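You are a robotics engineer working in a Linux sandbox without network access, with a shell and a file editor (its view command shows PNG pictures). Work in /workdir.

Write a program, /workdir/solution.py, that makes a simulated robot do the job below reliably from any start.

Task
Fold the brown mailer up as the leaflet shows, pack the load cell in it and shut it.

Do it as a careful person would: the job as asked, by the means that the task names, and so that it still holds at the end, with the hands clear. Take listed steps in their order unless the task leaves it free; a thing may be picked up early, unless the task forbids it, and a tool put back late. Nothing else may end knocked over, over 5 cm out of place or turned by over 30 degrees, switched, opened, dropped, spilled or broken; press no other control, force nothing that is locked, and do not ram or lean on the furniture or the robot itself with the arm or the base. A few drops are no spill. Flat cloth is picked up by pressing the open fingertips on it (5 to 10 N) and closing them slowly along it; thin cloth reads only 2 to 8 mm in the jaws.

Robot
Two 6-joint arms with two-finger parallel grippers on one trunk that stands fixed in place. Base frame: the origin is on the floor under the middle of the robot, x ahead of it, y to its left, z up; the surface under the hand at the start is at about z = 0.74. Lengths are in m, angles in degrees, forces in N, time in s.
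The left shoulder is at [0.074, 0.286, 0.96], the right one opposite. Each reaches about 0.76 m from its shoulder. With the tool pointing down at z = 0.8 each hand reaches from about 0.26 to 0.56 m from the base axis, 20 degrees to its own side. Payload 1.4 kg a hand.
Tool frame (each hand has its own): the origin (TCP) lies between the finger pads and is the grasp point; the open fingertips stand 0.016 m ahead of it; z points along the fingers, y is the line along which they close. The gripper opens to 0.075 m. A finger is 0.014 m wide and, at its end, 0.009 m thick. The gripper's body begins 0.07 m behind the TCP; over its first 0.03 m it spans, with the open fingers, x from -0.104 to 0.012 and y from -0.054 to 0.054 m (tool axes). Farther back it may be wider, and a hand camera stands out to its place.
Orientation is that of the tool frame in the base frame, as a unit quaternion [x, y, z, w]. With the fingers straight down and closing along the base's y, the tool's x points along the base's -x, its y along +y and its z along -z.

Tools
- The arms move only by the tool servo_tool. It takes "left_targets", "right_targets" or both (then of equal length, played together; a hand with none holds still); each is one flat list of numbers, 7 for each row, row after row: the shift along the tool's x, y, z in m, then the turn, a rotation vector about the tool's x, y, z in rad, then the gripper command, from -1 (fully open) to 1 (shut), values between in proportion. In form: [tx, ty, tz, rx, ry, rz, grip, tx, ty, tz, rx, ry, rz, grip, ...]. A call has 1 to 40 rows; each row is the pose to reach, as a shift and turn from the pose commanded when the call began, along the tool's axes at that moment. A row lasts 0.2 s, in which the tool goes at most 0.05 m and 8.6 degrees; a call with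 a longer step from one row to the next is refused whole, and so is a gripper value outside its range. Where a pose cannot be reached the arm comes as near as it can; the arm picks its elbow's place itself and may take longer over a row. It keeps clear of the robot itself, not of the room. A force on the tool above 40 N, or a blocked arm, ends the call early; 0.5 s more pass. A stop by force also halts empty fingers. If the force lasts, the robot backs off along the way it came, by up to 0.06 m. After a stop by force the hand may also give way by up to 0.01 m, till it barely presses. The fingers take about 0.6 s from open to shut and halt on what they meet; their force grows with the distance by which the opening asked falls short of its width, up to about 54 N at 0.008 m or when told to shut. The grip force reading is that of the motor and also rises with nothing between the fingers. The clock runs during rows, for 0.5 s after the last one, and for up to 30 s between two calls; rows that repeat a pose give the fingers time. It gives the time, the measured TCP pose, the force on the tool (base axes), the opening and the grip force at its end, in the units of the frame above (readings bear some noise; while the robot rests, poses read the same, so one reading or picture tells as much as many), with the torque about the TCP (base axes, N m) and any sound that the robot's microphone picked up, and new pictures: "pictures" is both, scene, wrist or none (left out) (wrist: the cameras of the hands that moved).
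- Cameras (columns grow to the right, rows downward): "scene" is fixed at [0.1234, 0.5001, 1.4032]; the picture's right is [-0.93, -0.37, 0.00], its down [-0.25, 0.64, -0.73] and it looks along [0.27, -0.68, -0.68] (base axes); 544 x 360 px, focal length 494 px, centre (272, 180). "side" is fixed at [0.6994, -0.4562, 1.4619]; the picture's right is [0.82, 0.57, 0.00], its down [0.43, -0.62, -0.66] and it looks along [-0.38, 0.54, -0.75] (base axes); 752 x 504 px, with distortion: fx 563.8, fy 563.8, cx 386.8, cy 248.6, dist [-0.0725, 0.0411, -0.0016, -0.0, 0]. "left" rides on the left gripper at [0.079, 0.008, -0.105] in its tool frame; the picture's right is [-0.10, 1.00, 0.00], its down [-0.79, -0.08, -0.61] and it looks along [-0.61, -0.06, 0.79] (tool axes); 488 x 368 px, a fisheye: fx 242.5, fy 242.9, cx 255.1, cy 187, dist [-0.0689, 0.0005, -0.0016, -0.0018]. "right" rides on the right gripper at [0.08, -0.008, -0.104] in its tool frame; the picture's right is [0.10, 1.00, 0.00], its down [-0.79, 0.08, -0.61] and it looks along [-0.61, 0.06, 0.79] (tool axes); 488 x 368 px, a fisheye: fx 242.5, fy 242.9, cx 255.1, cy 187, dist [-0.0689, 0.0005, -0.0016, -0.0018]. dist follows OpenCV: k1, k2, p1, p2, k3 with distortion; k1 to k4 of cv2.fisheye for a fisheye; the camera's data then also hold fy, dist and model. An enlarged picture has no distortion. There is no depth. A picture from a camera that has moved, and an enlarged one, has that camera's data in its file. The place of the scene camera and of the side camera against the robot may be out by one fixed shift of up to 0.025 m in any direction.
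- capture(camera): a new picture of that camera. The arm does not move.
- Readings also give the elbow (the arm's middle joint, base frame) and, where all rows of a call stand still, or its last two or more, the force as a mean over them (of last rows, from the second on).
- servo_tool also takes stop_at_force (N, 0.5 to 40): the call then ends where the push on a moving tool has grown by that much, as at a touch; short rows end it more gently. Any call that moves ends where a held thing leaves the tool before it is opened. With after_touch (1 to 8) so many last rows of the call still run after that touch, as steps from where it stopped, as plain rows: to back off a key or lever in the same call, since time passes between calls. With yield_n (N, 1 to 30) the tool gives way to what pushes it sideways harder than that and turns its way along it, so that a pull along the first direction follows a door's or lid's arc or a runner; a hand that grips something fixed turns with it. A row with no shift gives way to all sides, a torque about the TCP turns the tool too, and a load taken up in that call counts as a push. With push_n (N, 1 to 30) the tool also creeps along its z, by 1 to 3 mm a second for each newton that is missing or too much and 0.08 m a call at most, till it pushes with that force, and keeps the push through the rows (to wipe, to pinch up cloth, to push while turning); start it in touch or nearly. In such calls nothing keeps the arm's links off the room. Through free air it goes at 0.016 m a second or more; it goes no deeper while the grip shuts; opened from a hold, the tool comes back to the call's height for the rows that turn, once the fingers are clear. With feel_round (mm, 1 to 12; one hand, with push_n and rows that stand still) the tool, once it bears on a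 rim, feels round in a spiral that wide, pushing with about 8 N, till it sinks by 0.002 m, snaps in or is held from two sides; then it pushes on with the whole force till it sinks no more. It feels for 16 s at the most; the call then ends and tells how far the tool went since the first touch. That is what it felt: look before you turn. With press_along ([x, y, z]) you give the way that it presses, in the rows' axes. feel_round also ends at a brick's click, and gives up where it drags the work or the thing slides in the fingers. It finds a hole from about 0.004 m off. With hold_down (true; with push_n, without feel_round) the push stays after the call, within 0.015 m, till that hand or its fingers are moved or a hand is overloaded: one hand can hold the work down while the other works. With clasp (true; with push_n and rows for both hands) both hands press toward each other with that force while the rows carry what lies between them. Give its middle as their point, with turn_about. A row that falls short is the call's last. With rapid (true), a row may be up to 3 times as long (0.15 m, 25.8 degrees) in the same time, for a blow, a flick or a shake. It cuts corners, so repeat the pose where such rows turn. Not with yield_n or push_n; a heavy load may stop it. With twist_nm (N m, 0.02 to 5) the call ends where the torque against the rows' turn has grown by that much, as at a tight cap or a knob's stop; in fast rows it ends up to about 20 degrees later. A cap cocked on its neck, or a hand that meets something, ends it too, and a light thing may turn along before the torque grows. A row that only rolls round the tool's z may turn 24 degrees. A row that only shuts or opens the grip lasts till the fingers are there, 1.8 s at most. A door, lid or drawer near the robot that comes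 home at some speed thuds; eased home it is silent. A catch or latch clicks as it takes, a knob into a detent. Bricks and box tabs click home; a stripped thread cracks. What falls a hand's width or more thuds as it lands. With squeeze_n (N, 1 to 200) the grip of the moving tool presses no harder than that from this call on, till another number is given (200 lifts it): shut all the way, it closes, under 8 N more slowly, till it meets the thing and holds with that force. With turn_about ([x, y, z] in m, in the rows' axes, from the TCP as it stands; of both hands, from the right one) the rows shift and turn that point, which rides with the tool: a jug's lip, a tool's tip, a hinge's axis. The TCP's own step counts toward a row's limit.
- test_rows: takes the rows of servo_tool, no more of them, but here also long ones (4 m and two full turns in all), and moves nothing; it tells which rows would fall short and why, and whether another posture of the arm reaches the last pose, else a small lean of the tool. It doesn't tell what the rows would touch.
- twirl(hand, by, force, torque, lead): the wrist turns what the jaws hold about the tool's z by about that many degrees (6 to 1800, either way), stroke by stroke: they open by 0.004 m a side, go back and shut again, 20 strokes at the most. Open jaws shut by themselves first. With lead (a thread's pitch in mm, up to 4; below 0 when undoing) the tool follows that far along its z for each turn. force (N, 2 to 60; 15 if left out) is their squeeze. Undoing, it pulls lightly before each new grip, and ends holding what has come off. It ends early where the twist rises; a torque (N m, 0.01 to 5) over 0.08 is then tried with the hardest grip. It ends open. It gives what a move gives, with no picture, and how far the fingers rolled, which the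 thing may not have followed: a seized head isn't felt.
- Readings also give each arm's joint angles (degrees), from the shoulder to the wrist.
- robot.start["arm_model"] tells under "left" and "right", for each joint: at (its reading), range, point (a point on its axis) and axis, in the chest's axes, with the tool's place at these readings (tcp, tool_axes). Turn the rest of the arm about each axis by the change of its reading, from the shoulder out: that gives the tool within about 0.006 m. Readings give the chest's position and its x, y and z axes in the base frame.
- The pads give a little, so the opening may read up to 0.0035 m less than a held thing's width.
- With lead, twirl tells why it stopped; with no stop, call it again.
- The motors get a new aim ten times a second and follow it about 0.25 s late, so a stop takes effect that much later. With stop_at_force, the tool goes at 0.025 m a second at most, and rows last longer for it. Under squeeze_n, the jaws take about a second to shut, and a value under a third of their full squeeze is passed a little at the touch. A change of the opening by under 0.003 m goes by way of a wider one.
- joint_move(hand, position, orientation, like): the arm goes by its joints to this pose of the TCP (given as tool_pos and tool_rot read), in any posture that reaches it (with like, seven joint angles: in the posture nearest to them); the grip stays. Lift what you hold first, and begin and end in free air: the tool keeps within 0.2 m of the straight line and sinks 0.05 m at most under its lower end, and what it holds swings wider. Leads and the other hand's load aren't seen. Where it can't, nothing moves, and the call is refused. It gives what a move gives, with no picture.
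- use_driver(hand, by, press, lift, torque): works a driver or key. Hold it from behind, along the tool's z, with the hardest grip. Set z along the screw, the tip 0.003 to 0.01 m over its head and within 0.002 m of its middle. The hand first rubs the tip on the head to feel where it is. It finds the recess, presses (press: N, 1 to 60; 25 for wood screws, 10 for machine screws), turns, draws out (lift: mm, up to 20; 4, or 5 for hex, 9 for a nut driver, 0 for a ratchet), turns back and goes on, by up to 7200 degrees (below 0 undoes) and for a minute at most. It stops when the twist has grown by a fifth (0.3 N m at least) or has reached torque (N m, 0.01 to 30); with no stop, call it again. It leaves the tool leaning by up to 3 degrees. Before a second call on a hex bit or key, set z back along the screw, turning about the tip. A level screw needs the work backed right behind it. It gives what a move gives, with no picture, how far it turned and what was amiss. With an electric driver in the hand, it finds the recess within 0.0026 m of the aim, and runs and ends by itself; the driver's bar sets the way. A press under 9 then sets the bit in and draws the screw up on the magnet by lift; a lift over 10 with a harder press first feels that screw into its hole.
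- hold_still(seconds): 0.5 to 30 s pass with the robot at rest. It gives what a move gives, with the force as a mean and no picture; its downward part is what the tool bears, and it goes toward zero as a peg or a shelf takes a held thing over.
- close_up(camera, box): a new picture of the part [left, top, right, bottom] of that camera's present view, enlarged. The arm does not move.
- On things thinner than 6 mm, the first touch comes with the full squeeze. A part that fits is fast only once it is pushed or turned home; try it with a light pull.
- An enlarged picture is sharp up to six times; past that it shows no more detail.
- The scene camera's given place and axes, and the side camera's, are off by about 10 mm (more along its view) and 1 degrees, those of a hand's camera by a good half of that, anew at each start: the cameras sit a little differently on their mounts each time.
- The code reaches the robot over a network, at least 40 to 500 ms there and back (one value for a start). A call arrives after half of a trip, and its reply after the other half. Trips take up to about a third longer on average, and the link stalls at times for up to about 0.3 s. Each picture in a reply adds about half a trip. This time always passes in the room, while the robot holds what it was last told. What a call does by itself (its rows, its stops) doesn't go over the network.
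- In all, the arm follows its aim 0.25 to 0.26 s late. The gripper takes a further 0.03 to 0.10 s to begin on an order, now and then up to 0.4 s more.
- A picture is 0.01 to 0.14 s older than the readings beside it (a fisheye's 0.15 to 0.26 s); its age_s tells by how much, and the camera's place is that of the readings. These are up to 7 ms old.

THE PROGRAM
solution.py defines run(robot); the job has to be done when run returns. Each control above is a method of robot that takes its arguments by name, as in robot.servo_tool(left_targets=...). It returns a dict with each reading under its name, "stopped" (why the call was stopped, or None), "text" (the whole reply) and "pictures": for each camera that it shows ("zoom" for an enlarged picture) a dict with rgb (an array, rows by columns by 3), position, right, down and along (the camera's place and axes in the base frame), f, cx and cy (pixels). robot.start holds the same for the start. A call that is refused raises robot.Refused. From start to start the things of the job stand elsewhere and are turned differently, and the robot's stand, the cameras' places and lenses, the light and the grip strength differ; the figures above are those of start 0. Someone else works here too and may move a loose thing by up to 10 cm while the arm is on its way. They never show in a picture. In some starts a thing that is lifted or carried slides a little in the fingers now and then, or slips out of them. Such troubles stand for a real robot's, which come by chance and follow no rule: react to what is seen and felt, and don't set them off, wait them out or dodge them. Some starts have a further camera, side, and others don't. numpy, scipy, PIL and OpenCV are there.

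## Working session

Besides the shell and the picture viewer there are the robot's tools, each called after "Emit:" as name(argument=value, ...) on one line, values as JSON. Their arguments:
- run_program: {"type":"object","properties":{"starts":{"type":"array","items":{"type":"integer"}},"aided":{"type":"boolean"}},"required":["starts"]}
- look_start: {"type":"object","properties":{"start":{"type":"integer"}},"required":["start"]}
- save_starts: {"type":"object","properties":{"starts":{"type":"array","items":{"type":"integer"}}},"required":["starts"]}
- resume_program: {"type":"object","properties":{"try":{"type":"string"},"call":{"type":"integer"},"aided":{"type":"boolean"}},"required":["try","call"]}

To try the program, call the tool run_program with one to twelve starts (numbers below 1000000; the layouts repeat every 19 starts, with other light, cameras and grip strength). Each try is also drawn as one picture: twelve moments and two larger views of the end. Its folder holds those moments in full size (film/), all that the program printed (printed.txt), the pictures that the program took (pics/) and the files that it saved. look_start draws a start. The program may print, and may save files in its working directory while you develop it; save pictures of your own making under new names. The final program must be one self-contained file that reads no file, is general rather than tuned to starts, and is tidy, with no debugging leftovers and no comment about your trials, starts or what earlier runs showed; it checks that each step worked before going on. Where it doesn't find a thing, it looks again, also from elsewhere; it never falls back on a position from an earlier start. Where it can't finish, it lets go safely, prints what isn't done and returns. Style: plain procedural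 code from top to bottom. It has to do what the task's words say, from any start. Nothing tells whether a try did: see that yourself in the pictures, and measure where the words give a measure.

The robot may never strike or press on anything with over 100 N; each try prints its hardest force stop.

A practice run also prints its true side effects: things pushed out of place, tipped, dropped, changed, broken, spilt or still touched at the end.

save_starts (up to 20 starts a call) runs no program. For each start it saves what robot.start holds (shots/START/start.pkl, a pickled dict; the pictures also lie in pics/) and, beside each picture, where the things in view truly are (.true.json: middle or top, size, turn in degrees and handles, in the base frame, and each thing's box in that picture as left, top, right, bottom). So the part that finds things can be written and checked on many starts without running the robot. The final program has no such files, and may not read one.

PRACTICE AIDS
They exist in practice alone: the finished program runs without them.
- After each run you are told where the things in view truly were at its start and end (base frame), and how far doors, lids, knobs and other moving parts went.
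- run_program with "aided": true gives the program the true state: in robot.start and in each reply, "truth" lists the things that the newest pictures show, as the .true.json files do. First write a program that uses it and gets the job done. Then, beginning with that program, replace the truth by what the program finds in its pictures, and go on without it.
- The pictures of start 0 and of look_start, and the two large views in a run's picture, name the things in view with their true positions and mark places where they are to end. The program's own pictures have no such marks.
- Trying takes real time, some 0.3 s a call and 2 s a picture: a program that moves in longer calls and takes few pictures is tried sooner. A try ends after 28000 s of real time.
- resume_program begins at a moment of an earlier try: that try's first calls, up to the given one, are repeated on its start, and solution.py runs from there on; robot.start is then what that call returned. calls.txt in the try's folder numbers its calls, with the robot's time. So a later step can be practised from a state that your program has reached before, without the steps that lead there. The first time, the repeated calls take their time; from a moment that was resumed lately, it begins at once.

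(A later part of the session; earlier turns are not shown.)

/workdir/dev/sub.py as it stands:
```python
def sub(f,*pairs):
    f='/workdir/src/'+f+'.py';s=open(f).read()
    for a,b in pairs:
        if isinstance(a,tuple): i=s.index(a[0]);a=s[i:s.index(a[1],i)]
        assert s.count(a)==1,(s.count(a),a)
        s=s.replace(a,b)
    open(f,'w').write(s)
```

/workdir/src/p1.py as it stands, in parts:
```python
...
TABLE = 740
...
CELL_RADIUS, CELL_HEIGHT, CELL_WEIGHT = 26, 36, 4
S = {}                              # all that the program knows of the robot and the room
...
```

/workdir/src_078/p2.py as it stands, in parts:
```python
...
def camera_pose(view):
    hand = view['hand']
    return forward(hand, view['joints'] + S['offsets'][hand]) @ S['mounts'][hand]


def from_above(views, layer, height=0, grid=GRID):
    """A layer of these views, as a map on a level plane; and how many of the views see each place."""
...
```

```bash
cd /workdir && sed -n 470,870p src/p4.py
```

```text
        move(hand, k)
        pivot, tilt = -s * 73.2 * X, ry(-s * 12)
        move(other, eased(held), eased(held, frame=held['frame'] @ pose(pivot - tilt @ pivot + 4 * Z, tilt)), hold=2)
        move(hand, vary(k, (-s * 44, 0, 2)), hold=1)
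        move_both({other: held, hand: keys[0]}, step=10, turn=4)
    else:
        k = touch('inner' + TAG[hand], s * 162, -6, S['angles'], keys[1]['turn'], 14)
        travel(hand, vary(k, (s * 40, 0, 90)))
        move(hand, vary(k, (s * 40, 0, 10)), k)
    move(hand, *keys[1 + (outer > 30) + (outer > 55):4], step=15, hold=1)
    return keys


def raise_right_side():
    hold_front('left')
    look('right')
    keys = lift_side('right')
    move('right', keys[4], hold=2)
    move('right', eased(keys[3]), eased(keys[2]), backed(keys[2], 40), backed(keys[2], 40, 70))
    expect(18, outerR=42)
    look('right', 5)
    if S['angles']['outerR'] < 22:
        raise Trouble('the right side wall does not come up')


def side_key(hand, outwards, gap, x, force=0, y=1, z=14, forwards=38):
    """Fingers astride the side wall, the outer one at x."""
    s, turn = SIDE[hand], side_turn(hand, outwards, forwards)
    return key((s * x, y, z), turn, (0, s * np.sign(turn[0, 1]) * gap / 2, END[2]), gap, -force * Z)


def gather_side(hand):
    """With the outer finger, bring up a side wall that has been rolled over before and has sprung back."""
    s, name, turn = SIDE[hand], 'outer' + TAG[hand], side_turn(hand, 40, 30)

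    def at(angle, off=0):
        place, _ = on_panel(name, s * np.interp(angle, [30, 90], [112, 92]), -6, {name: angle}, off)
        return key(place, turn, (0, s * np.sign(turn[0, 1]) * 36, END[2]), 72)

    now = max(S['angles'][name], 30)
    travel(hand, vary(at(now, 8), (s * 45, 0, 90)))
    move(hand, vary(at(now, 8), (s * 35, 0, 5)), at(now, 8), hold=1)
    move(hand, *[at(angle) for angle in np.linspace(now, 90, 4)], step=8, hold=1)


def doubt_side(hand):
    """Unless its tab has clicked, a side wall that is let go may be found in any of its states."""
    expect(3, **side_state(hand, 90, 82, 98))
    if not S['clicked']:
        expect(6, **side_state(hand, 50, 52, 65))
        suspect(side_state(hand, 0, 0, 0), side_state(hand, 45, 3, 2), side_state(hand, 90, 82, 98))


def tuck_side(hand):
    """Roll the inner wall over the ears and down into the tray, between the fingers."""
    if S['angles']['inner' + TAG[hand]] > 30:
        gather_side(hand)
        keys = roll_keys(hand)[7:]
    else:
        keys = lift_side(hand)[4:]
    move(hand, *keys, step=8, hold=1)
    move(hand, side_key(hand, 28, 46, 76, 2, -3, 13, 32), side_key(hand, 15, 42, 76, 2, -1, 13, 35),
         side_key(hand, 5, 38, 76, 1), step=8, turn=4, hold=2)
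    move(hand, side_key(hand, 0, 13, 76, z=16), step=4, hold=1)


def seat_tab(hand):
    """Squeeze the inner wall against the outer one, and rock them inwards till the tab clicks into the base."""
    s = SIDE[hand]
    move(hand, side_key(hand, 0, 0, 69.7, z=16), hold=1, squeeze_n=10)
    if not 6 < opening(hand) < 16:
        raise Trouble(f'the {hand} inner wall did not come down')
    place = fingertips(hand) * [0, 1, 1] + s * 69.7 * X

    def rocked(by, force):
        return key(place, side_turn(hand, -by, 38), END, 0, -force * Z)

    for by, force in ((0, 5), (7, 5), (10, 5), (13, 5), (16, 5), (0, 8), (8, 8), (12, 8), (16, 8)):
        if not S['clicked']:
            move(hand, rocked(by, force), step=10, turn=2, hold=2, squeeze_n=12)
    move(hand, rocked(0, 3), turn=3, hold=2)


def leave_side(hand):
    k = side_key(hand, 0, 26, 82.7) if S['clicked'] else side_key(hand, 20, 60, 95)
    move(hand, k, step=8, hold=1, squeeze_n=200)
    move(hand, vary(k, (0, -10, 50)), step=15)
    move(hand, vary(k, (SIDE[hand] * 40, -30, 110)))


def crease(name, angles, along):
    """A point on a lid panel's crease, the way the unbent panel points from it, and the way it folds."""
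    frame = panel_frames({**angles, name: 0})[name]
    _, point, axis, _ = PANELS[name]
    return apply(frame, point + along * abs(axis)), frame[:3, :3] @ np.cross(Z, axis), frame[:3, 2]


def wing_turn(hand, angles):
    """Fingers pointing in at a wing and closing across the lid, the hand raised a little along the lid."""
    tilt = 38 if hand == 'left' else 16
    _, out, fold = crease('wing' + TAG[hand], angles, 0)
    up = np.cross(out, fold)
    up *= np.sign(up[2])
    along, down = -out * cos(tilt) - up * sin(tilt), out * sin(tilt) - up * cos(tilt)
    return np.stack([down, np.cross(along, down), along], 1)


def lid_key(hand, angles, gap=0, force=0):
    """Fingers astride the lid, from its side and across the flat wing."""
    point, out, _ = crease('wing' + TAG[hand], angles, 132)
    return key(point - 18 * out, wing_turn(hand, angles), END, gap, -force * Z)


def grip_lid(hand):
    k = lid_key(hand, S['angles'], 44)
    travel(hand, vary(k, (SIDE[hand] * 80, 0, 50)))
    move(hand, vary(k, (SIDE[hand] * 70, 0, 10)), hold=1)
    move(hand, k, step=10, hold=1)
    pinch_shut(hand, k, 'lid')


def leave_lid(hand):
    k = lid_key(hand, S['angles'], 44)
    move(hand, vary(k, gap=0), turn=4, hold=1)
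    move(hand, k, squeeze_n=200)
    move(hand, vary(k, (SIDE[hand] * 75, 0, 10)), vary(k, (SIDE[hand] * 80, 0, 50)), step=15)


def seat_with_lid_drawn(hand):
    """Seat the tab while the other hand holds the back wall upright: its ear cannot enter a locked wall."""
    other = OTHER[hand]
    let_go(other)
    expect(12, front=58)
    grip_lid(other)
    expect(12, back=86)
    move(other, lid_key(other, {'back': 78}, force=1), lid_key(other, {'back': 93}, force=4), step=6, turn=4, hold=2)
    seat_tab(hand)
    leave_lid(other)


def side_is_locked(hand):
    return S['angles']['outer' + TAG[hand]] > 75 and S['angles']['inner' + TAG[hand]] > 85


def close_side(hand):
    for _ in range(3):
        hold_front(OTHER[hand], -80 if hand == 'left' else -83)
        look(hand, 5)
        if side_is_locked(hand):
            return
        S['clicked'] = False
        try:
            tuck_side(hand)
            if S['angles']['back'] > 80:
                seat_tab(hand)
            else:
                seat_with_lid_drawn(hand)
            leave_side(hand)
        finally:
            doubt_side(hand)
        look(hand, 5)
        if side_is_locked(hand):
            return
    raise Trouble(f'the {hand} inner wall did not lock')


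# ---------------------------------------------------------------- packing

def cell_is_packed():
    view = look('right')
    return cell_seen_near(view, apply(S['mailer'], 4 * Y)[:2], 40, CARD)


def pack_cell():
    """Stand the cell in the middle of the tray."""
    let_go('left')
    park('left')
    if not cell_is_packed():
        look_for_cell('right')
        route = apply(S['mailer'], [(165, -10, 20), (135, -10, 72), (0, -4, 72), (0, 4, 55), (0, 4, CARD)])
        carry_cell('right', route - TABLE * Z, planar(S['mailer'])[2] + np.array([-90, -75, -60, -45, -30]))
        if not cell_is_packed():
            raise Trouble('the load cell is not in the tray')


# ---------------------------------------------------------------- the lid

def curl_key(name, angles, along, turn, radius, angle, gap, force=0, off=0):
    """The leading finger behind a wing or the flap that is bent this far."""
    point, out, fold = crease(name, angles, along)
    way = cos(angle) * fold - sin(angle) * out
    place = point + radius * (cos(angle) * out + sin(angle) * fold) - (CARD / 2 + off) * way
    return key(place, turn, tip(turn, way, gap, fold), gap, force * way)


def clamp_key(hand, angles, gap=0, depth=14, off=-CARD):
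    """Fingers astride the lid and its doubled wing, the rear one that far behind the lid."""
    turn = wing_turn(hand, angles)
    point, out, fold = crease('wing' + TAG[hand], angles, 134)
    return key(point - depth * out - (CARD / 2 + off) * fold, turn,
               (0, -np.sign(turn[:, 1] @ fold) * gap / 2, END[2]), gap)


def fold_wing(hand, squeeze):
    """Curl a wing right over, and squeeze it flat on the lid."""
    s, name, angles = SIDE[hand], 'wing' + TAG[hand], dict(S['angles'])
    turn = wing_turn(hand, angles)
    stages = [(0, 0, 0, 12), (10, 0, 1), (30, 10, 2.5), (50, 30, 3), (70, 44, 3), (90, 44, 3), (110, 42, 3), (130, 38, 3)]
    if angles[name] > 70:
        stages = [(90, 44, 0, 14)] + stages[-2:]
    keys = [curl_key(name, angles, 136, turn, 30, *stage) for stage in stages]
    travel(hand, vary(keys[0], (s * 55, 0, 50)))
    move(hand, vary(keys[0], (s * 30, 0, 5)), hold=1)
    expect(30, **{name: 90})
    move(hand, *keys, step=8, hold=1)
    move(hand, vary(clamp_key(hand, angles, 20, 30, 0), push=-2 * s * X), step=8, hold=1)
    move(hand, clamp_key(hand, angles, 12), clamp_key(hand, angles), step=6, hold=2, squeeze_n=squeeze)
    if not 3 < opening(hand) < 9:
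        expect(40, **{name: 50})
        raise Trouble(f'the {hand} wing did not fold')
    expect(3, **{name: 170})


def leave_wing(hand, angles):
    k = clamp_key(hand, angles, 52, off=4)
    move(hand, clamp_key(hand, angles), hold=1)
    move(hand, k, hold=1, squeeze_n=200)
    expect(20, **{'wing' + TAG[hand]: 97})
    move(hand, vary(k, SIDE[hand] * 70 * X), step=12)
    move(hand, vary(k, (SIDE[hand] * 100, 0, 50)))


def flap_turn(forwards):
    return rx(forwards) @ lean(180, 180, 30)


def vee_key(angles, forwards, radius, force):
    """The front finger on the bent flap and the rear one on the lid, so that the flap cannot spring back."""
    turn, bend = flap_turn(forwards), angles['flap']
    point, out, fold = crease('flap', angles, -5)
    way = cos(bend) * fold - sin(bend) * out
    side, rear, front = np.sign(turn[:, 1] @ fold), tip(turn, fold) * X, tip(turn, way) * X
    place = point + radius * (cos(bend) * out + sin(bend) * fold) - CARD / 2 * way + turn @ (rear - front)
    gap = (place - point + CARD / 2 * fold) @ fold / abs(turn[:, 1] @ fold)
    return key(place - side * gap * turn[:, 1], turn, rear + [0, -side * gap / 2, END[2]], gap, force * fold)


def fold_wings():
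    """Fold both wings while the other hand steadies the lid; the right hand stays on its wing."""
    if S['angles']['wingR'] > 130:
        expect(20, wingR=100)
    park('right')
    look('left')
    steadied = max(S['angles']['wingL'], S['angles']['wingR']) < 70
    if steadied:
        grip_lid('left')
        move('left', lid_key('left', S['angles'], force=5))
    else:
        park('left')
    look('right', 5)
    fold_wing('right', 50)
    if steadied:
        leave_lid('left')
    if S['angles']['lid'] > 15:
        expect(6, back=86, lid=5)
    clamp = vary(clamp_key('right', S['angles']), push=np.array([0, 1, -7]))
    move('right', clamp, step=8, turn=4, hold=1)
    expect(4, lid=S['angles']['lid'])
    look('left', 5)
    if S['angles']['wingL'] < 75:
        fold_wing('left', 15)
        leave_wing('left', S['angles'])
        look('left', 5)
    if S['angles']['wingL'] < 75:
        raise Trouble('the left wing does not stay in')


def fold_flap(angles):
    """Curl the flap over while the right hand holds the lid, and keep it so between the left hand's fingers."""
    clamp = clamp_key('right', angles)
    start, *keys = (curl_key('flap', angles, -5, flap_turn(forwards), 34, *stage) for forwards, *stage in (
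        (20, 0, 0, 0, 14), (20, 8, 0, 3), (20, 22, 10, 4.5), (18, 38, 20, 5), (15, 55, 30, 5.5), (10, 70, 44, 5.5),
        (8, 90, 44, 5.5), (5, 108, 42, 5.5)))
    travel('left', vary(start, 45 * Z))
    move('left', start, step=15, hold=1)
    expect(30, flap=55)
    for k in keys:
        move_both({'left': k, 'right': vary(clamp, push=np.array([0, -0.6 * k['push'][1], -7]))}, step=10, hold=1)
    if norm(fingertips('left', k['point']) - k['place']) > 13:
        raise Trouble('the tuck flap did not bend')
    move_both({'left': vee_key({**angles, 'flap': 110}, 0, 26, 0), 'right': vary(clamp, push=-7 * Z)},
              step=8, turn=4, hold=2, squeeze_n=30)


def shut_lid():
    """Fold the wings and the flap, swing the lid down so that they enter the tray, and press it home."""
    fold_wings()
    upright = dict(S['angles'])
    fold_flap(upright)
    leave_wing('right', upright)
    park('right')
    expect(8, front=82, back=88, flap=88)
    expect(30, lid=70)
    for rise, lid, flap, forwards, radius, force in (
            (0.3, 20, 113, 0, 26, 1.5), (0.7, 35, 115, 0, 26, 2), (1, 48, 115, 5, 26, 2.5), (1, 60, 113, 12, 23, 2.5),
            (1, 70, 107, 15, 20, 3)):
        angles = {'back': upright['back'] + rise * (89 - upright['back']), 'lid': lid, 'flap': flap}
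        move('left', vee_key(angles, forwards, radius, force), step=8, turn=4, hold=1)

    def pressed(lid, forwards, gap, force):
        return touch('lid', -5, 152, {'back': 90, 'lid': lid}, flap_turn(forwards), 0, force, gap, Y)

    move('left', pressed(72, 5, 50, 3.5), pressed(72, 0, 60, 3.5), step=8, turn=4, hold=1, squeeze_n=200)
    move('left', pressed(82, 0, 60, 4), pressed(90, 0, 60, 5), pressed(90, 0, 60, 10), step=6, hold=3)
    k = pressed(90, 0, 60, 0)
    move('left', k, vary(k, 15 * Z), vary(k, (-30, 0, 70)), step=10)
    expect(12, lid=92)
    suspect({'lid': 55, 'flap': 50})
    look('left')
    if S['angles']['back'] + S['angles']['lid'] < 172:
        raise Trouble('the lid does not stay shut')


def square_front():
    """With one finger holding the lid down, draw the front wall upright with the other."""
    turn = flap_turn(12)

    def astride(gap, push):
        return key((-28, 2, 48.5), turn, tip(turn, -Z) * X + [0, np.sign(turn[1, 1]) * gap / 2, END[2]], gap, push)

    look('left')
    k = astride(72, (0, 0, 0))
    travel('left', vary(k, 70 * Z))
    move('left', vary(k, 25 * Z), hold=1)
    move('left', k, astride(72, (0, 0, -8)), step=8, hold=1)
    for gap in (56, 50, 46, 42):
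        move('left', astride(gap, (0, 2, -8)), hold=1, squeeze_n=14)
    wait(5)
    move('left', astride(66, (0, 0, -6)), hold=1, squeeze_n=200)
    k = astride(66, (0, 0, 0))
    move('left', k, vary(k, 15 * Z), vary(k, (-30, 0, 70)), step=10)
    expect(8, front=88, back=90, lid=92)
    look('left')
    if S['angles']['front'] < 83 or S['angles']['back'] + S['angles']['lid'] < 174:
        raise Trouble('the box is not square and shut')


# ---------------------------------------------------------------- the job

STEPS = (
    ('find the blank', survey),
    ('calibrate the arms', calibrate),
    ('set the load cell aside', set_cell_aside),
    ('raise the front wall', raise_front_wall),
    ('raise the back wall', raise_back_wall),
    ('turn the mailer to face the robot', lambda: carry_to(bench())),
    ('fold the left ears in', lambda: fold_ears('left')),
    ('fold the right ears in', lambda: fold_ears('right')),
    ('raise the right side wall', raise_right_side),
    ('roll the left side wall over', lambda: close_side('left')),
    ('roll the right side wall over', lambda: close_side('right')),
    ('pack the load cell', pack_cell),
    ('shut the lid', shut_lid),
    ('square the front wall', square_front))


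def begin(robot):
    pictures = robot.start['pictures']
    S.clear()
    S.update(robot=robot, reply=robot.start, clicked=False, holds={}, adrift=set())
    S.update(mailer=None, angles=dict.fromkeys(PANELS, 0), unsure={}, maybe=())
    S['aim'] = {hand: reading(hand) for hand in HANDS}
    S['gap'] = {hand: opening(hand) for hand in HANDS}
    S['offsets'] = {hand: np.zeros(6) for hand in HANDS}
    S['gains'] = {hand: white_balance(pictures[hand]) for hand in HANDS}
    S['mounts'] = S['stated mounts'] = {hand: inv(reading(hand)) @ stated_camera(pictures[hand]) for hand in HANDS}


def attempt(name, step):
    for _ in range(4):
        try:
            step()
            return True
        except Trouble as trouble:
            print(f'Trying to {name}: {trouble}.')
            stand_back()
    return False


def run(robot):
    begin(robot)
    for index, (name, step) in enumerate(STEPS):
        if not attempt(name, step):
            print('Not done: ' + '; '.join(name for name, _ in STEPS[index:]) + '.')
            return
    stand_back()
    print('The mailer is folded, packed and shut.')
```

```bash
cd /workdir && cat src/p2.py && cat dev/ring.py && cat src/harness.py && cat dev/sub.py dev/ld.py
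```

```text
# ---------------------------------------------------------------- pictures

MAT_HUE = np.array([-0.17, 0, -0.13])       # log of the mat's colour over its green, after white balance
GRID_STEP = 4
GRID = np.mgrid[100:900:GRID_STEP, -500:600:GRID_STEP].transpose(1, 2, 0).astype(float)


def stated_camera(picture):
    left, _, right = np.linalg.svd(np.stack([picture['right'], picture['down'], picture['along']], 1))
    return pose(np.array(picture['position']) * 1000, left @ right)


def project(lens, points):
    """The fisheye's pixels for points given in its own frame."""
    off = np.hypot(points[..., 0], points[..., 1]) + 1e-9
    angle = np.minimum(np.arctan2(off, points[..., 2]), 1.4)
    scale = angle * np.polyval([*lens['dist'][::-1], 1], angle ** 2) / off
    return points[..., :2] * scale[..., None] * [lens['f'], lens['fy']] + [lens['cx'] - 0.5, lens['cy'] - 0.5]


def sample(image, pixels):
    flat = pixels.reshape(-1, pixels.shape[-2], 2).astype(np.float32)
    return cv2.remap(image, flat[..., 0], flat[..., 1], cv2.INTER_LINEAR).reshape(
        *pixels.shape[:-1], *image.shape[2:])


def white_balance(picture):
    """Gains that give the mat, the greenest large thing in view, its standard hue."""
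    pixels = cv2.GaussianBlur(picture['rgb'].astype(np.float32), (0, 0), 2).reshape(-1, 3)
    pixels = pixels[pixels[:, 1] > 0.6 * np.percentile(pixels[:, 1], 75)]
    hue = np.log((pixels + 1) / (pixels[:, 1:2] + 1))
    mat = hue[:, 0] < np.percentile(hue[:, 0], 12)
    for _ in range(3):
        mat = norm(hue - np.median(hue[mat], 0), axis=1) < 0.07
    return np.exp(MAT_HUE - np.median(hue[mat], 0)).astype(np.float32)


def hidden_by_hands(hand, picture):
    """The pixels of this hand's picture that its own fingers and the other hand cover."""
    camera = inv(tool_pose(hand) @ S['mounts'][hand])
    mask = np.zeros(picture['rgb'].shape[:2], np.uint8)
    for owner, count in ((hand, 13), (OTHER[hand], None)):
        for corners in apply(camera, hand_corners(tool_pose(owner), opening(owner)))[:count]:
            if corners[:, 2].min() > 5:
                points = (corners[:, None] + corners).reshape(-1, 3)
                cv2.fillConvexPoly(mask, cv2.convexHull(np.int32(project(picture, points))), 1)
    return mask > 0


def make_view(hand, picture):
    """A picture with its camera's pose and with maps of what its pixels show."""
    rgb = cv2.GaussianBlur(picture['rgb'] * S['gains'][hand], (0, 0), 0.7)
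    red, green, blue = cv2.GaussianBlur(rgb, (0, 0), 0.8).transpose(2, 0, 1) + 2
    u, w = np.log(red / green), np.log(blue / green)
    mat = (u < -0.07) & (w > -0.4) & (w < 0.05) & (green > 35)
    level = np.median(green[mat]) if mat.sum() > 2000 else 120
    card = (u - 0.35 * w > 0.17) & (u < 0.42) & (w > -0.65) & (green > 0.25 * level)
    dark = (green < 0.5 * level) & ~card & (u > -0.13) | (green < 0.25 * level)
    dark |= hidden_by_hands(hand, picture) & ~card & (u > -0.13)
    mat &= ~dark
    shade = np.log(cv2.GaussianBlur(rgb.mean(2), (0, 0), 1.2) + 5)
    evidence = np.select([card, mat, dark], [1, -1, 0], -0.5).astype(np.float32)
    return {
        'hand': hand, 'joints': inverse(hand, reading(hand))[0], 'grey': rgb.mean(2),
        'lens': {name: picture[name] for name in ('f', 'fy', 'cx', 'cy', 'dist')},
        'card': np.float32(card), 'mat': np.float32(mat), 'open': np.float32(~dark),
        'tape': np.float32((w < -0.55) & (u > -0.1) & (u < 0.3) & (green > 0.7 * level)),
        'metal': np.float32((abs(u - 0.02) < 0.09) & (w > -0.14) & (green > 0.7 * level)),
        'backdrop': rgb[..., 1] - 0.82 * rgb[..., 0], 'level': level,
        'evidence': evidence, 'small': cv2.resize(evidence, None, fx=0.5, fy=0.5, interpolation=cv2.INTER_AREA),
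        'slope': np.dstack(np.gradient(shade)[::-1]).astype(np.float32)}


def camera_pose(view):
    hand = view['hand']
    return forward(hand, view['joints'] + S['offsets'][hand]) @ S['mounts'][hand]


def from_above(views, layer, height=0, grid=GRID):
    """A layer of these views, as a map on a level plane; and how many of the views see each place."""
    points = np.dstack([grid, np.full(grid.shape[:2], TABLE + height)])
    total, seen = np.zeros((2, *grid.shape[:2]), np.float32)
    for view in views:
        pixels = project(view['lens'], apply(inv(camera_pose(view)), points))
        total += sample(view[layer] * view['open'], pixels)
        seen += sample(view['open'], pixels)
    return total / np.maximum(seen, 1), seen


def find_blank(views):
    """The rough pose of the flat blank, wherever it lies, and the share of it that shows as card."""
    evidence, _ = from_above(views, 'evidence')
    outlines = [outline for _, _, _, outline in PANELS.values()]
    best = (-np.inf, None)
    for yaw in range(0, 360, 6):
        shape = np.zeros((121, 121), np.float32)
        for outline in outlines:
            corners = (outline @ rz(yaw)[:2, :2].T)[:, ::-1] / GRID_STEP + 60
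            cv2.fillPoly(shape, [np.int32(corners * 8)], 1, shift=3)
        fringe = cv2.dilate(shape, np.ones((7, 7))) - shape
        score = cv2.filter2D(evidence, -1, (shape - 0.3 * fringe) / shape.sum(), borderType=cv2.BORDER_CONSTANT)
        spot = np.unravel_index(score.argmax(), score.shape)
        if score[spot] > best[0]:
            best = (score[spot], on_table(*GRID[spot], yaw))
    return best[1], best[0]


def find_work_area(views):
    """The bounds of the free mat: near and left edges, the leaflet's foot, and the tape on the right."""
    (mat, seen), (tape, _), (card, _) = (from_above(views, layer) for layer in ('mat', 'tape', 'card'))
    xs, ys = GRID[:, 0, 0], GRID[0, :, 1]
    beside_mat = cv2.blur(mat, (13, 1)) > 0.4
    stripe = cv2.blur((tape * beside_mat).sum(0, keepdims=True), (5, 1))[0]
    if stripe.max() < 6:
        return None
    tape_y = ys[stripe.argmax()]
    free = (mat > 0.5) & (ys > tape_y)
    free = cv2.morphologyEx(np.uint8(free), cv2.MORPH_OPEN, np.ones((3, 3))) > 0
    columns, rows = free[:, free.sum(0) > 10].T, free[free.sum(1) > 10]
    near = np.percentile([xs[column][0] for column in columns], 25)
    left = np.percentile([ys[row][-1] for row in rows], 75)
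    inside = (seen > 0.9) & (ys > tape_y + 20) & (ys < left - 20)
    leaflet = (inside * (1 - mat - card)).sum(1) > 0.4 * inside.sum(1)
    return {'tape': tape_y, 'near': near, 'left': left, 'far': min(xs[leaflet & (xs > near + 300)], default=xs[-1])}


def find_disc(views, grid, height):
    """The place on the grid that looks most like the cell's bright round top, and how much it does."""
    step = grid[1, 0, 0] - grid[0, 0, 0]
    metal, _ = from_above(views, 'metal', height, grid)
    half = int(40 / step)
    radius = np.hypot(*np.mgrid[-half:half + 1, -half:half + 1]) * step
    disc, ring = radius < CELL_RADIUS, (radius >= CELL_RADIUS) & (radius < 38)
    kernel = np.float32(disc / disc.sum() - ring / ring.sum())
    score = cv2.filter2D(metal, -1, kernel)
    grid, score = grid[half:-half, half:-half], score[half:-half, half:-half]
    spot = np.unravel_index(score.argmax(), score.shape)
    return grid[spot], score[spot]


# ---------------------------------------------------------------- fitting the model to a picture

def overlap(view, frames):
    """How much card, less how much mat, the picture shows within the model's silhouette."""
    places, _, owners = COARSE_RIM
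    pixels = project(view['lens'], place_points(frames, places, owners))
    shape = np.zeros(view['small'].shape, np.uint8)
    for outline in np.split(np.int32(pixels * 4), np.flatnonzero(np.diff(owners)) + 1):
        cv2.fillPoly(shape, [outline], 1, shift=3)
    return 4 * float((view['small'] * shape).sum())


def edge_support(view, frames):
    """The length of the model's visible edges that the picture bears out, less the rest."""
    places, steps, owners = COARSE_RIM
    points = place_points(frames, places, owners)
    visible = first_hit(frames, points, [0]) > 1 - 4 / norm(points, axis=1)
    pixels = project(view['lens'], points)
    along = project(view['lens'], place_points(frames, places + steps, owners)) - pixels
    across = unit(along[:, ::-1] * [1, -1])
    beside = pixels[:, None] + np.array([-1.5, 0, 1.5])[:, None] * across[:, None]
    contrast = abs((sample(view['slope'], beside) * across[:, None]).sum(2)).max(1)
    weight = visible * sample(view['open'], beside).min(1) * norm(along, axis=1)
    return float(weight @ (np.minimum(contrast / 0.04, 1) - 0.4))


def rough_fit(view, frame, angles, spreads, slack):
    """Search over the mailer's place on the table and the angles named in spreads; gives the best score, too."""
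    camera, names = inv(camera_pose(view)), list(spreads)
    start = np.r_[planar(frame), [angles.get(name, 0) for name in names]]
    spread = np.r_[slack, slack, slack / 3, list(spreads.values())]

    def score(v, edges):
        frames = placed_panels(camera @ on_table(*v[:3]), {**angles, **dict(zip(names, v[3:]))})
        total = overlap(view, frames) - 40 * (((v - start) / spread) ** 2).sum()
        return total + 6 * edge_support(view, frames) if edges else total

    def best_of(v, changes, edges):
        return max((v + change for change in changes), key=lambda trial: score(trial, edges))

    axes = np.eye(len(start))
    bends = dict(zip(names, axes[3:]))
    shears = [(bends[PANELS[name][0]] - bends[name], spreads[name]) for name in names if PANELS[name][0] in names]
    shifts = product(*[np.linspace(-1, 1, 7) * 2.5 * slack] * 2, np.linspace(-1, 1, 5) * 0.7 * slack)
    v = best_of(start, [np.array(shift) @ axes[:3] for shift in shifts], False)
    for step, edges in ((10, False), (5, False), (2.5, False), (2, True), (1, True)):
        for _ in range(2):
            for axis in axes[:3] * [[1], [1], [0.5]]:
                v = best_of(v, np.outer([0, -step, step], axis), edges)
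        for axis, width in list(zip(axes[3:], spread[3:])) + shears:
            nearby = np.array([0, -2, -1, 1, 2]) * step
            trials = (start - v) @ unit(axis) / norm(axis) + np.arange(-2.5 * width, 2.5 * width + 1, 5)
            v = best_of(v, np.outer(np.r_[nearby, trials] if step in (10, 2) else nearby, axis), edges)
    return score(v, True), on_table(*v[:3]), {**angles, **dict(zip(names, v[3:]))}


def silhouette(view, frames):
    """The rim points that stand against the backdrop, with their panels, pixels and outward normals."""
    places, steps, owners = FINE_RIM
    turns = frames[owners, :3, :3]
    points, along = place_points(frames, places, owners), np.einsum('nij,nj->ni', turns, unit(steps))
    outward = unit(np.cross(along, points))
    outward *= np.sign((outward * np.cross(along, turns[:, :, 2])).sum(1, keepdims=True))
    places = places + np.outer(np.sign((outward * turns[:, :, 2]).sum(1)), [0, 0, CARD / 2])
    points = place_points(frames, places, owners)
    free = np.all([np.isinf(first_hit(frames, points + outward * d, [-CARD / 2, CARD / 2])) for d in (2, 5)], 0)
    pixels = project(view['lens'], points)
    normals = unit((project(view['lens'], points + along) - pixels)[:, ::-1] * [1, -1])
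    normals *= np.sign((normals * (project(view['lens'], points + outward) - pixels)).sum(1, keepdims=True))
    free &= sample(view['open'], pixels[:, None] + np.array([[-4], [4]]) * normals[:, None]).min(1) > 0.9
    return places[free], owners[free], pixels[free], normals[free]


def find_edges(view, pixels, normals, reach):
    """How far along each normal the card ends in the picture, and whether it is found to."""
    steps = np.arange(-reach - 3, reach + 3.1, 0.5)
    line = pixels[:, None] + steps[:, None] * normals[:, None]
    backdrop, evidence = sample(view['backdrop'], line), sample(view['evidence'], line)
    rise, steps = backdrop[:, 8:-4] - backdrop[:, 4:-8], steps[6:-6]
    fits = (evidence[:, :-12] > 0.3) & (evidence[:, 12:] < -0.3)
    score = np.where(fits, rise, 0) * np.exp(-0.5 * (steps / reach) ** 2)
    i, j = np.arange(len(pixels)), np.clip(score.argmax(1), 1, len(steps) - 2)
    a, b, c = rise[i, j - 1], rise[i, j], rise[i, j + 1]
    offsets = steps[j] + 0.25 * np.clip((c - a) / np.maximum(2 * b - a - c, 1e-6), -2, 2)
    return offsets, score[i, j] > 0.025 * view['level']


def fine_fit(view, frame, angles, names, level=True):
    """Pull the model's silhouette onto the card's edges; also gives the share of it that agrees."""
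    camera = inv(camera_pose(view))
    spread = np.r_[[10, 10, 0.3, 0.1, 0.1, 3] if level else [20, 20, 20, 8, 8, 8], [1.5] * len(names)]

    def model(v):
        return frame @ twist(v), {**angles, **{name: angles[name] + d for name, d in zip(names, v[6:])}}

    def panels(v):
        there, bent = model(v)
        return placed_panels(camera @ there, bent)

    v = np.zeros(len(spread))
    for reach in (8, 5, 3, 3) if level else (20, 14, 9, 6, 4, 3, 3):
        places, owners, pixels, normals = silhouette(view, panels(v))
        if len(places) < 40:
            return frame, angles, 0
        offsets, found = find_edges(view, pixels, normals, reach)
        moved = [project(view['lens'], place_points(panels(v + d), places, owners)) for d in np.eye(len(v)) / 100]
        slopes = ((np.array(moved) - pixels) * normals).sum(2).T * 100
        change = np.zeros(len(v))
        for _ in range(5):
            weighted = slopes.T * found / (1 + ((offsets - slopes @ change) / (0.2 * reach)) ** 2)
            change = np.linalg.solve(weighted @ slopes + np.diag(spread ** -2), weighted @ offsets - v / spread ** 2)
        v = v + change
    return *model(v), np.mean(found & (abs(offsets - slopes @ change) < 1.5))


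exec(open('/workdir/dev/ld.py').read())
def ring(view,grid,height):
    step=grid[1,0,0]-grid[0,0,0]
    shade,_=from_above([{**view,'open':np.ones_like(view['open']),'shade':np.log(view['grey']+10).astype(np.float32)}],'shade',height,grid)
    gx,gy=np.gradient(cv2.GaussianBlur(shade,(0,0),0.8/step),step)
    g=(gx+1j*gy)**2/(gx**2+gy**2+THR**2)
    half=int(40/step);dx,dy=np.mgrid[-half:half+1,-half:half+1]*step;r=np.hypot(dx,dy)
    k=np.exp(-((r-RAD)/W)**2/2);k=k/k.sum()*np.exp(2j*np.arctan2(dy,dx))
    sc=cv2.filter2D(np.float32(g.real),-1,np.float32(k.real))+cv2.filter2D(np.float32(g.imag),-1,np.float32(k.imag))
    grid,sc=grid[half:-half,half:-half],sc[half:-half,half:-half]
    s=np.unravel_index(sc.argmax(),sc.shape);far=norm(grid-grid[s],axis=2)>12
    return grid[s],sc[s],sc[far].max()
THR,RAD,W=0.02,26,1.0
import os
if not os.path.exists('/tmp/cellviews.pkl'):
  V=[]
  for d in sorted(glob.glob('/workdir/runs/07[89]*/log.pkl')):
    LOG=pickle.load(open(d,'rb'));M=pickle.load(open(d.replace('log','marks'),'rb'));n=0
    if 2 not in M: continue
    for e in LOG:
        if e[2].get('pictures') and e[1] and set(e[1])&{'pick_cell','look_for_cell','_cell','cell_is_packed'} and 'right' in e[2]['pictures'] and e[0]>39:
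            t=[t for t in e[2].get('truth',[]) if t['name']=='load cell']
            if not t or n>9: continue
            S.clear();S.update(M[2][0]);v,rgb=log_view(LOG,e[0],'right');n+=1
            V.append((d.split('/')[-2],e[0],e[1][-2:],v,rgb,np.array(t[0]['centre'])*1000,S['offsets'],S['mounts']))
  pickle.dump(V,open('/tmp/cellviews.pkl','wb'))
V=pickle.load(open('/tmp/cellviews.pkl','rb'))
if __name__=='__main__':
  for name,n,st,v,rgb,c,S['offsets'],S['mounts'] in V:
    grid=np.round(c[:2])+np.mgrid[-82:83,-82:83].transpose(1,2,0);h=c[2]-TABLE+18
    a,sa=find_disc([v],grid,h);b,sb,s2=ring(v,grid,h)
    cam=camera_pose(v)[:3,3]-(c+[0,0,18])
    print(name,n,st[0][:9],'elev %.0f d %.0f'%(np.degrees(np.arcsin(cam[2]/norm(cam))),norm(cam)),'disc',a-c[:2],'%.2f'%sa,'ring',b-c[:2],'%.2f %.2f'%(sb,s2))


# ================================================================ development harness
import pickle, base64, copy, traceback, time, os
np.set_printoptions(suppress=True, linewidth=200, precision=1)
STATE = None
UNTIL = None
BUDGET = 190
TRACE = []
CAM = 'scene'
TXT = open('out.txt', 'a')
LOG, MARKS, LOOKS, TRUTH, N = [], {}, [], {}, [-1]
def say(*a): TXT.write(' '.join(map(str, a)) + '\n'); TXT.flush()
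def print_(*a): say('>>', N[0], *a)
def tang():
    out = {}
    for n, t in TRUTH.items():
        if 'now' in t and n.startswith('brown'):
            w = n.split()[2:]; s = {'left': 'L', 'right': 'R'}.get(w[0], ''); k = ' '.join(w[1:] if s else w)
            out[{'front wall': 'front', 'back wall': 'back', 'lid': 'lid', 'tuck flap': 'flap', 'outer wall': 'outer', 'wall top': 'top', 'inner wall': 'inner', 'front ear': 'frontear', 'back ear': 'backear', 'lid wing': 'wing'}[k] + s] = t['now']
    return out
def tpose():
    t = TRUTH.get('brown mailer')
    return None if t is None else np.array([t['centre'][0] * 1000, t['centre'][1] * 1000, t['yaw']])
def small(r):
    r = {k: v for k, v in r.items() if k not in ('arm_model', 'text')}
    r['pictures'] = {c: {**p, 'rgb': cv2.imencode('.png', p['rgb'])[1].tobytes()} for c, p in (r.get('pictures') or {}).items()}
    return r
def state(): return copy.deepcopy({k: (v if k != 'reply' else {a: b for a, b in v.items() if a not in ('pictures', 'arm_model')}) for k, v in S.items() if k != 'robot'})
class Spy:
    def __init__(s, robot): s.r = robot; s.Refused = robot.Refused; s.start = robot.start
    def __getattr__(s, name):
        def call(**k):
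            stack = [f.name for f in traceback.extract_stack()[:-1] if f.name not in ('play', 'move', 'run', 'attempt', 'travel', 'move_both', '<module>', '<lambda>', 'look_', 'wrapped') and f.filename == __file__ ][-3:]
            try: r = getattr(s.r, name)(**k)
            except s.Refused as e: say('   refused', name, stack, e); raise
            N[0] += 1
            if MARKS and N[0] - MARKS[max(MARKS)][1] > BUDGET: raise RuntimeError('budget')
            if r.get('truth'): TRUTH.clear()
            for t in r.get('truth') or []: TRUTH[t['name']] = t
            LOG.append((N[0], stack, small(r), dict(S['aim']), {k: S.get(k) for k in ('mailer', 'offsets')}))
            for a, b in r.items():
                if not a.startswith(('left_', 'right_', 'chest', 'text', 'clock', 'truth', 'pictures', 'stopped in', 'stops so')) and b and 'joints allow' not in a or 'leant' in a:
                    say('  !', N[0], stack[-1:], a[:60], str(b)[:110])
            return r
        return call
def draw(view, rgb, frame, angles):
    im = (255 * (rgb[..., ::-1] / 255.) ** .75).astype(np.uint8).copy()
    F = placed_panels(inv(camera_pose(view)) @ frame, angles); P = place_points(F, FINE_RIM[0], FINE_RIM[2])
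    for u in project(view['lens'], P[first_hit(F, P, [0]) > .97]) * 16: cv2.circle(im, tuple(np.int32(u).tolist()), 10, (0, 0, 255), -1, cv2.LINE_AA, 4)
    return im
_look, _fine, _cell, _cal = look, fine_fit, look_for_cell, solve_calibration
SHARE = []
_mv = make_view
def make_view(hand, picture): return {**_mv(hand, picture), 'rgb': picture['rgb']}
def fine_fit(*a, **k):
    out = _fine(*a, **k); SHARE.append(out[2]); return out
def look(hand, slack=10):
    before = state(); SHARE.clear(); n0 = N[0]
    try: view = _look(hand, slack)
    finally: LOOKS.append((n0 + 1, hand, slack, before, copy.deepcopy(TRUTH)))
    T, t = tang(), tpose(); A = S['angles']
    d = '' if t is None else planar(S['mailer']) - t
    if t is not None: d[2] = wrap(d[2])
    names = [n for n in A if n in before['unsure'] or abs(A[n] - T.get(n, A[n])) > 14 or n in ('front', 'back') and A[n]]
    say(f'  {N[0]} look {hand[0]}', np.round(planar(S['mailer'])).astype(int), d, ' '.join(f"{n}={A[n]:.0f}/{T.get(n, -99):.0f}" for n in names), 'q', *['%.2f' % s for s in SHARE])
    cv2.imwrite(f'look{N[0]:03d}.jpg', draw(view, view['rgb'], S['mailer'], A))
    return view
def look_for_cell(*a, **k):
    _cell(*a, **k)
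_near, _disc = cell_seen_near, find_disc
DISC = [0]
def find_disc(*a):
    out = _disc(*a); DISC[0] = out; return out
def cell_seen_near(view, place, *a, **k):
    ok = _near(view, place, *a, **k); t = TRUTH.get('load cell')
    say(f'  {N[0]} disc', ok, DISC[0][0] - place, '%.2f' % DISC[0][1], '' if t is None else DISC[0][0] - np.array(t['centre'][:2]) * 1000); return ok
def solve_calibration(s):
    out = _cal(s); say('  cal', len(s), 'worst %.1f' % out[3], *out[1].values(), 'q', min(SHARE)); return out
_play = play
def play(paths, *a, **k):
    st = [f for f in traceback.extract_stack() if f.filename == __file__]
    out = _play(paths, *a, **k)
    names = [f.name for f in st]
    hit = [f for f in st if f.name in TRACE or f.lineno in TRACE]
    if hit and names.count('play') == 1 and 'travel' not in names and 'look' not in names:
        TRUTH.clear(); r = S['robot'].capture(camera=CAM); t = TRUTH.get('brown mailer', {})
        cv2.imwrite(f'tr{N[0]:03d}.jpg', r['pictures'][CAM]['rgb'][..., ::-1])
        say(f'    {N[0]} {hit[-1].name}:{hit[-1].lineno}', *[f'{h[0]}{np.round(fingertips(h)).astype(int)} g{opening(h):.1f}' for h in paths], '|', *[f'{n}={v:.0f}' for n, v in tang().items() if abs(v) > 2], '|', np.int32(np.array(t.get('centre', [0])) * 1000), t.get('yaw'), t.get('tilt'))
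    return out
TRIES = 3
def attempt(name, step, _a=attempt):
    if TRIES > 1: return _a(name, step)
    try: step(); return True
    except Trouble as e: say('>>', N[0], e)
def run(robot):
    global print
    print = print_
    os.makedirs('.', exist_ok=True)
    spy = Spy(robot); first = 0
    if STATE and robot.start['clock'] > 0:
        st, N[0], first, T = min(pickle.loads(base64.b64decode(STATE)), key=lambda m: abs(m[0]['reply']['clock'] - robot.start['clock'])); S.update({'clicked': False, 'maybe': (), 'adrift': set(), **st}); S['robot'] = spy; TRUTH.update(T)
    else:
        for t in robot.start.get('truth') or []: TRUTH[t['name']] = t
        begin(spy); LOG.append((-1, [], small(robot.start), dict(S['aim']))); N[0] = 0
    try:
        for index, (name, step) in list(enumerate(STEPS))[first:]:
            MARKS[index] = (state(), N[0], index, copy.deepcopy(TRUTH))
            if index == UNTIL: break
            say('==', index, name, 'call', N[0], 't', S['reply']['clock'], {k: int(v) for k, v in S['area'].items()} if index == 2 else '')
            if not attempt(name, step): say('FAILED', index); break
        else: stand_back(); say('DONE t', S['reply']['clock'])
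    except Exception:
        say('CRASH', '\n'.join(l for l in traceback.format_exc().split('\n')[-7:]))
    finally:
        pickle.dump(LOG, open('log.pkl', 'wb')); pickle.dump(MARKS, open('marks.pkl', 'wb')); pickle.dump(LOOKS, open('looks.pkl', 'wb'))
def sub(f,*pairs):
    f='/workdir/src/'+f+'.py';s=open(f).read()
    for a,b in pairs:
        if isinstance(a,tuple): i=s.index(a[0]);a=s[i:s.index(a[1],i)]
        assert s.count(a)==1,(s.count(a),a)
        s=s.replace(a,b)
    open(f,'w').write(s)
import sys,glob,pickle,copy
for f in 'p1 p2 p3 p4'.split(): exec(compile(open(f'/workdir/src/{f}.py').read(),f,'exec'))
np.set_printoptions(suppress=True,linewidth=200,precision=0)
def rundir(r): return glob.glob('/workdir/runs/%03d_start%s'%(int(r.split('.')[0]),(r.split('.')+['*'])[1]))[0]
def fake(dx=0,dy=0):
    S.clear();S.update(angles=dict.fromkeys(PANELS,0),unsure={},holds={},offsets={h:np.zeros(6) for h in HANDS},area=dict(near=160+dx,far=620+dx,left=222+dy,tape=-250+dy));S['mailer']=bench()
def card_points(angles,skip=()):
    P=[];F=panel_frames(angles)
    for i,(n,(_,_,_,o)) in enumerate(PANELS.items()):
        if n in skip: continue
        g=np.mgrid[-200:200:6,-100:230:6].reshape(2,-1).T
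        ins=STENCILS[i][(g[:,1]+150)*2,(g[:,0]+200)*2]>0
        pts=np.r_[np.c_[g[ins],np.zeros(ins.sum())],FINE_RIM[0][FINE_RIM[2]==i]]
        P.append(apply(F[n],pts))
    return np.vstack(P)
def clear(k,P,first=2):
    T=inv(S['mailer'])@key_pose(k);m,h=hand_boxes(k['gap'])
    return box_distance(apply(inv(T),P),m[first:],h[first:])-1.4
def load_view(run,n):
    d=rundir(run);LOG=pickle.load(open(d+'/log.pkl','rb'));LK=pickle.load(open(d+'/looks.pkl','rb'))
    l=[x for x in LK if x[0]<=n][-1];S.clear();S.update({'maybe':(),**copy.deepcopy(l[3])})
    r=[e for e in LOG if e[0]==n][0][2];S['reply']=[e[2] for e in LOG if e[0]<=n and 'left_tool_pos' in e[2]][-1];pic=dict(r['pictures'][l[1]]);pic['rgb']=cv2.imdecode(np.frombuffer(pic['rgb'],np.uint8),1)
    return make_view(l[1],pic),pic['rgb'],l
def draw(view, rgb, frame, angles):
    im = (255 * (rgb[..., ::-1] / 255.) ** .75).astype(np.uint8).copy()
    F = placed_panels(inv(camera_pose(view)) @ frame, angles); P = place_points(F, FINE_RIM[0], FINE_RIM[2])
    for u in project(view['lens'], P[first_hit(F, P, [0]) > .97]) * 16: cv2.circle(im, tuple(np.int32(u).tolist()), 10, (0, 0, 255), -1, cv2.LINE_AA, 4)
    return im
def log_view(LOG,n,hand=None):
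    e=[e for e in LOG if e[0]==n][0];hand=hand or list(e[2]['pictures'])[0]
    S['reply']=[x[2] for x in LOG if x[0]<=n and 'left_tool_pos' in x[2]][-1];pic=dict(e[2]['pictures'][hand]);pic['rgb']=cv2.imdecode(np.frombuffer(pic['rgb'],np.uint8),1)
    return make_view(hand,pic),pic['rgb']
def bgr(rgb): return (255*(rgb[...,::-1]/255.)**.75).astype(np.uint8)
def g3(a): return np.dstack([np.uint8(np.clip(a,0,1)*255)]*3)
```

```bash
cd /workdir && cp -r src src_079 && cat > /tmp/e1.py <<'EOF'
exec(open('dev/sub.py').read())
sub('p2',(("def find_disc(views, grid, height):","# ---------------------------------------------------------------- fitting the model"),'''def round_edges(view, grid, height):
    """For each place of a 1 mm grid, how much of a circle as wide as the cell this view shows around it."""
    shade, _ = from_above([{**view, 'open': np.ones_like(view['open'])}], 'shade', height, grid)
    along_x, along_y = np.gradient(cv2.GaussianBlur(shade, (0, 0), 0.8))
    edges = (along_x + 1j * along_y) ** 2 / (along_x ** 2 + along_y ** 2 + 0.02 ** 2)
    x, y = np.mgrid[-40:41, -40:41]
    circle = np.exp(-0.5 * (np.hypot(x, y) - CELL_RADIUS) ** 2)
    circle = circle / circle.sum() * np.exp(2j * np.arctan2(y, x))
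    return sum(cv2.filter2D(np.float32(part(edges)), -1, np.float32(part(circle))) for part in (np.real, np.imag))


def find_disc(views, grid, height):
    """The place on the grid that looks most like the cell's bright round top, and how much it does."""
    step = grid[1, 0, 0] - grid[0, 0, 0]
    metal, _ = from_above(views, 'metal', height, grid)
    half = int(40 / step)
    radius = np.hypot(*np.mgrid[-half:half + 1, -half:half + 1]) * step
    disc, ring = radius < CELL_RADIUS, (radius >= CELL_RADIUS) & (radius < 38)
    score = cv2.filter2D(metal, -1, np.float32(disc / disc.sum() - ring / ring.sum()))
    if step < 2:
        score = 0.4 * score + round_edges(views[0], grid, height)
    grid, score = grid[half:-half, half:-half], score[half:-half, half:-half]
    spot = np.unravel_index(score.argmax(), score.shape)
    S['dbg'] = score, grid
    return grid[spot], score[spot]


'''),
("'grey': rgb.mean(2),\n","'grey': rgb.mean(2),\n        'shade': np.float32(np.log(rgb.mean(2) + 10)),\n"))
EOF
python3 /tmp/e1.py && cat > /tmp/ev.py <<'EOF'
exec(open('/workdir/dev/ld.py').read())
V=pickle.load(open('/tmp/cellviews.pkl','rb'))
for name,n,st,v,rgb,c,S['offsets'],S['mounts'] in V:
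    v['shade']=np.float32(np.log(v['grey']+10))
    grid=np.round(c[:2])+np.mgrid[-82:83,-82:83].transpose(1,2,0);h=c[2]-TABLE+18
    a,sa=find_disc([v],grid,h);sc,g=S['dbg'];s2=sc[norm(g-a,axis=2)>10].max()
    cam=camera_pose(v)[:3,3]-(c+[0,0,18])
    print(name[4:],n,st[0][:9],'elev %.0f d %.0f'%(np.degrees(np.arcsin(cam[2]/norm(cam))),norm(cam)),a-c[:2],'%.2f %.2f'%(sa,s2))
EOF
python3 /tmp/ev.py
```

```text
start0 42 snapshot elev 67 d 234 [-1. -5.] 1.02 0.52
start0 45 pick_cell elev 33 d 142 [-1. -5.] 0.94 0.38
start0 54 snapshot elev 66 d 235 [-1. -8.] 1.06 0.59
start0 301 snapshot elev 59 d 253 [-1. -9.] 1.05 0.59
start0 303 snapshot elev 67 d 236 [-2. -8.] 1.09 0.65
start0 306 pick_cell elev 34 d 143 [ 0. -8.] 0.87 0.42
start10 42 snapshot elev 56 d 238 [  1. -22.] 1.09 0.56
start10 45 pick_cell elev 29 d 149 [  1. -23.] 1.07 0.40
start10 54 snapshot elev 56 d 238 [  2. -22.] 1.10 0.60
start10 307 snapshot elev 53 d 230 [  2. -23.] 1.07 0.53
start10 310 pick_cell elev 22 d 156 [  0. -25.] 0.78 0.37
start10 316 snapshot elev 51 d 234 [  0. -23.] 1.04 0.51
start10 319 pick_cell elev 21 d 158 [ -1. -25.] 0.79 0.35
start10 325 snapshot elev 51 d 235 [  0. -23.] 1.03 0.51
start10 328 pick_cell elev 22 d 157 [ -2. -26.] 0.77 0.35
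start10 334 snapshot elev 51 d 234 [  0. -23.] 1.02 0.44
start12 42 snapshot elev 69 d 230 [-1.  0.] 0.95 0.57
start12 45 pick_cell elev 30 d 152 [2. 0.] 1.09 0.42
start12 54 snapshot elev 58 d 232 [-2.  1.] 1.07 0.66
start12 307 snapshot elev 59 d 229 [-1.  1.] 1.11 0.66
start12 310 pick_cell elev 31 d 151 [-1.  0.] 0.83 0.42
start5 42 snapshot elev 65 d 232 [-11.  -5.] 0.75 0.54
start5 45 pick_cell elev 28 d 163 [-11.  -6.] 1.13 0.45
start5 54 snapshot elev 44 d 238 [-11.  -7.] 0.95 0.47
start5 314 snapshot elev 45 d 239 [-10. -10.] 1.00 0.48
start5 317 pick_cell elev 19 d 158 [-11.  -8.] 1.00 0.40
start5 344 snapshot elev 55 d 236 [-8. -4.] 1.16 0.61
start5 347 pick_cell elev 14 d 152 [ -9. -14.] 0.46 0.43
start5 350 snapshot elev 30 d 236 [-7. -2.] 0.94 0.61
start5 353 pick_cell elev 14 d 151 [3. 7.] 0.48 0.46
start5 359 snapshot elev 31 d 232 [-8. -3.] 1.01 0.56
start0 42 snapshot elev 67 d 233 [-1. -5.] 1.06 0.50
start0 45 pick_cell elev 31 d 136 [-1. -6.] 1.16 0.41
start0 54 snapshot elev 67 d 234 [-1. -1.] 1.12 0.54
start0 348 snapshot elev 67 d 234 [-1. -3.] 1.16 0.54
start0 351 pick_cell elev 24 d 135 [ 2. -2.] 0.80 0.36
start1 42 snapshot elev 70 d 229 [ 1. -2.] 0.99 0.55
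start1 45 pick_cell elev 31 d 127 [ 0. -2.] 1.13 0.41
start1 54 snapshot elev 60 d 228 [4. 0.] 1.05 0.60
start10 42 snapshot elev 56 d 238 [  1. -22.] 1.08 0.60
start10 45 pick_cell elev 26 d 148 [  0. -23.] 0.99 0.39
start10 54 snapshot elev 56 d 239 [  3. -21.] 1.08 0.59
start10 303 snapshot elev 60 d 228 [  3. -23.] 1.10 0.46
start10 306 pick_cell elev 20 d 144 [  1. -21.] 0.84 0.36
start10 322 snapshot elev 41 d 329 [ -2. -20.] 0.68 0.39
start10 324 snapshot elev 55 d 239 [  3. -24.] 1.06 0.54
start10 327 pick_cell elev 20 d 145 [  2. -24.] 0.84 0.38
start12 42 snapshot elev 69 d 230 [-1.  0.] 0.96 0.56
start12 45 pick_cell elev 62 d 81 [ 19. -22.] 0.83 0.34
start12 48 snapshot elev 55 d 262 [-1. -2.] 0.93 0.58
start12 50 snapshot elev 67 d 232 [-2.  1.] 1.13 0.60
start12 53 pick_cell elev 28 d 150 [-2.  0.] 0.56 0.37
start12 56 snapshot elev 68 d 230 [-2.  0.] 1.14 0.60
start12 59 pick_cell elev 27 d 148 [-2.  0.] 0.56 0.38
start12 62 snapshot elev 67 d 231 [-2.  0.] 1.13 0.57
start12 65 pick_cell elev 27 d 151 [-2. -1.] 0.54 0.37
start12 68 snapshot elev 68 d 230 [-2.  0.] 1.13 0.56
start14 42 snapshot elev 72 d 228 [-8.  5.] 1.22 0.46
start14 45 pick_cell elev 28 d 131 [-7.  4.] 0.94 0.36
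start14 54 snapshot elev 70 d 230 [-3.  4.] 1.14 0.48
start3 42 snapshot elev 65 d 237 [ -1. -23.] 0.84 0.52
start3 45 pick_cell elev 26 d 154 [ -2. -24.] 1.05 0.42
start3 54 snapshot elev 53 d 247 [ -3. -30.] 1.04 0.57
start3 328 snapshot elev 54 d 246 [ -3. -31.] 1.05 0.58
start3 331 pick_cell elev 20 d 154 [ -7. -34.] 0.65 0.34
start5 42 snapshot elev 65 d 233 [-11.  -5.] 0.77 0.53
start5 45 pick_cell elev 25 d 161 [-11.  -6.] 1.11 0.45
start5 54 snapshot elev 45 d 240 [-12.  -8.] 0.96 0.49
start5 372 snapshot elev 45 d 240 [-10. -10.] 0.97 0.46
start5 375 pick_cell elev 13 d 155 [-15.  -6.] 0.64 0.34
start5 398 snapshot elev 28 d 228 [-2.  3.] 0.61 0.57
start5 400 snapshot elev 24 d 409 [ 11. -39.] 0.31 0.30
start5 402 snapshot elev 28 d 531 [ 18. -31.] 0.25 0.22
start5 404 snapshot elev 24 d 457 [  2. -17.] 0.64 0.44
start5 416 snapshot elev 24 d 458 [  2. -18.] 0.65 0.46
start7 42 snapshot elev 72 d 224 [10. 10.] 1.10 0.59
start7 45 pick_cell elev 44 d 154 [10.  9.] 1.04 0.44
start7 54 snapshot elev 61 d 226 [ 7. 13.] 1.15 0.49
```

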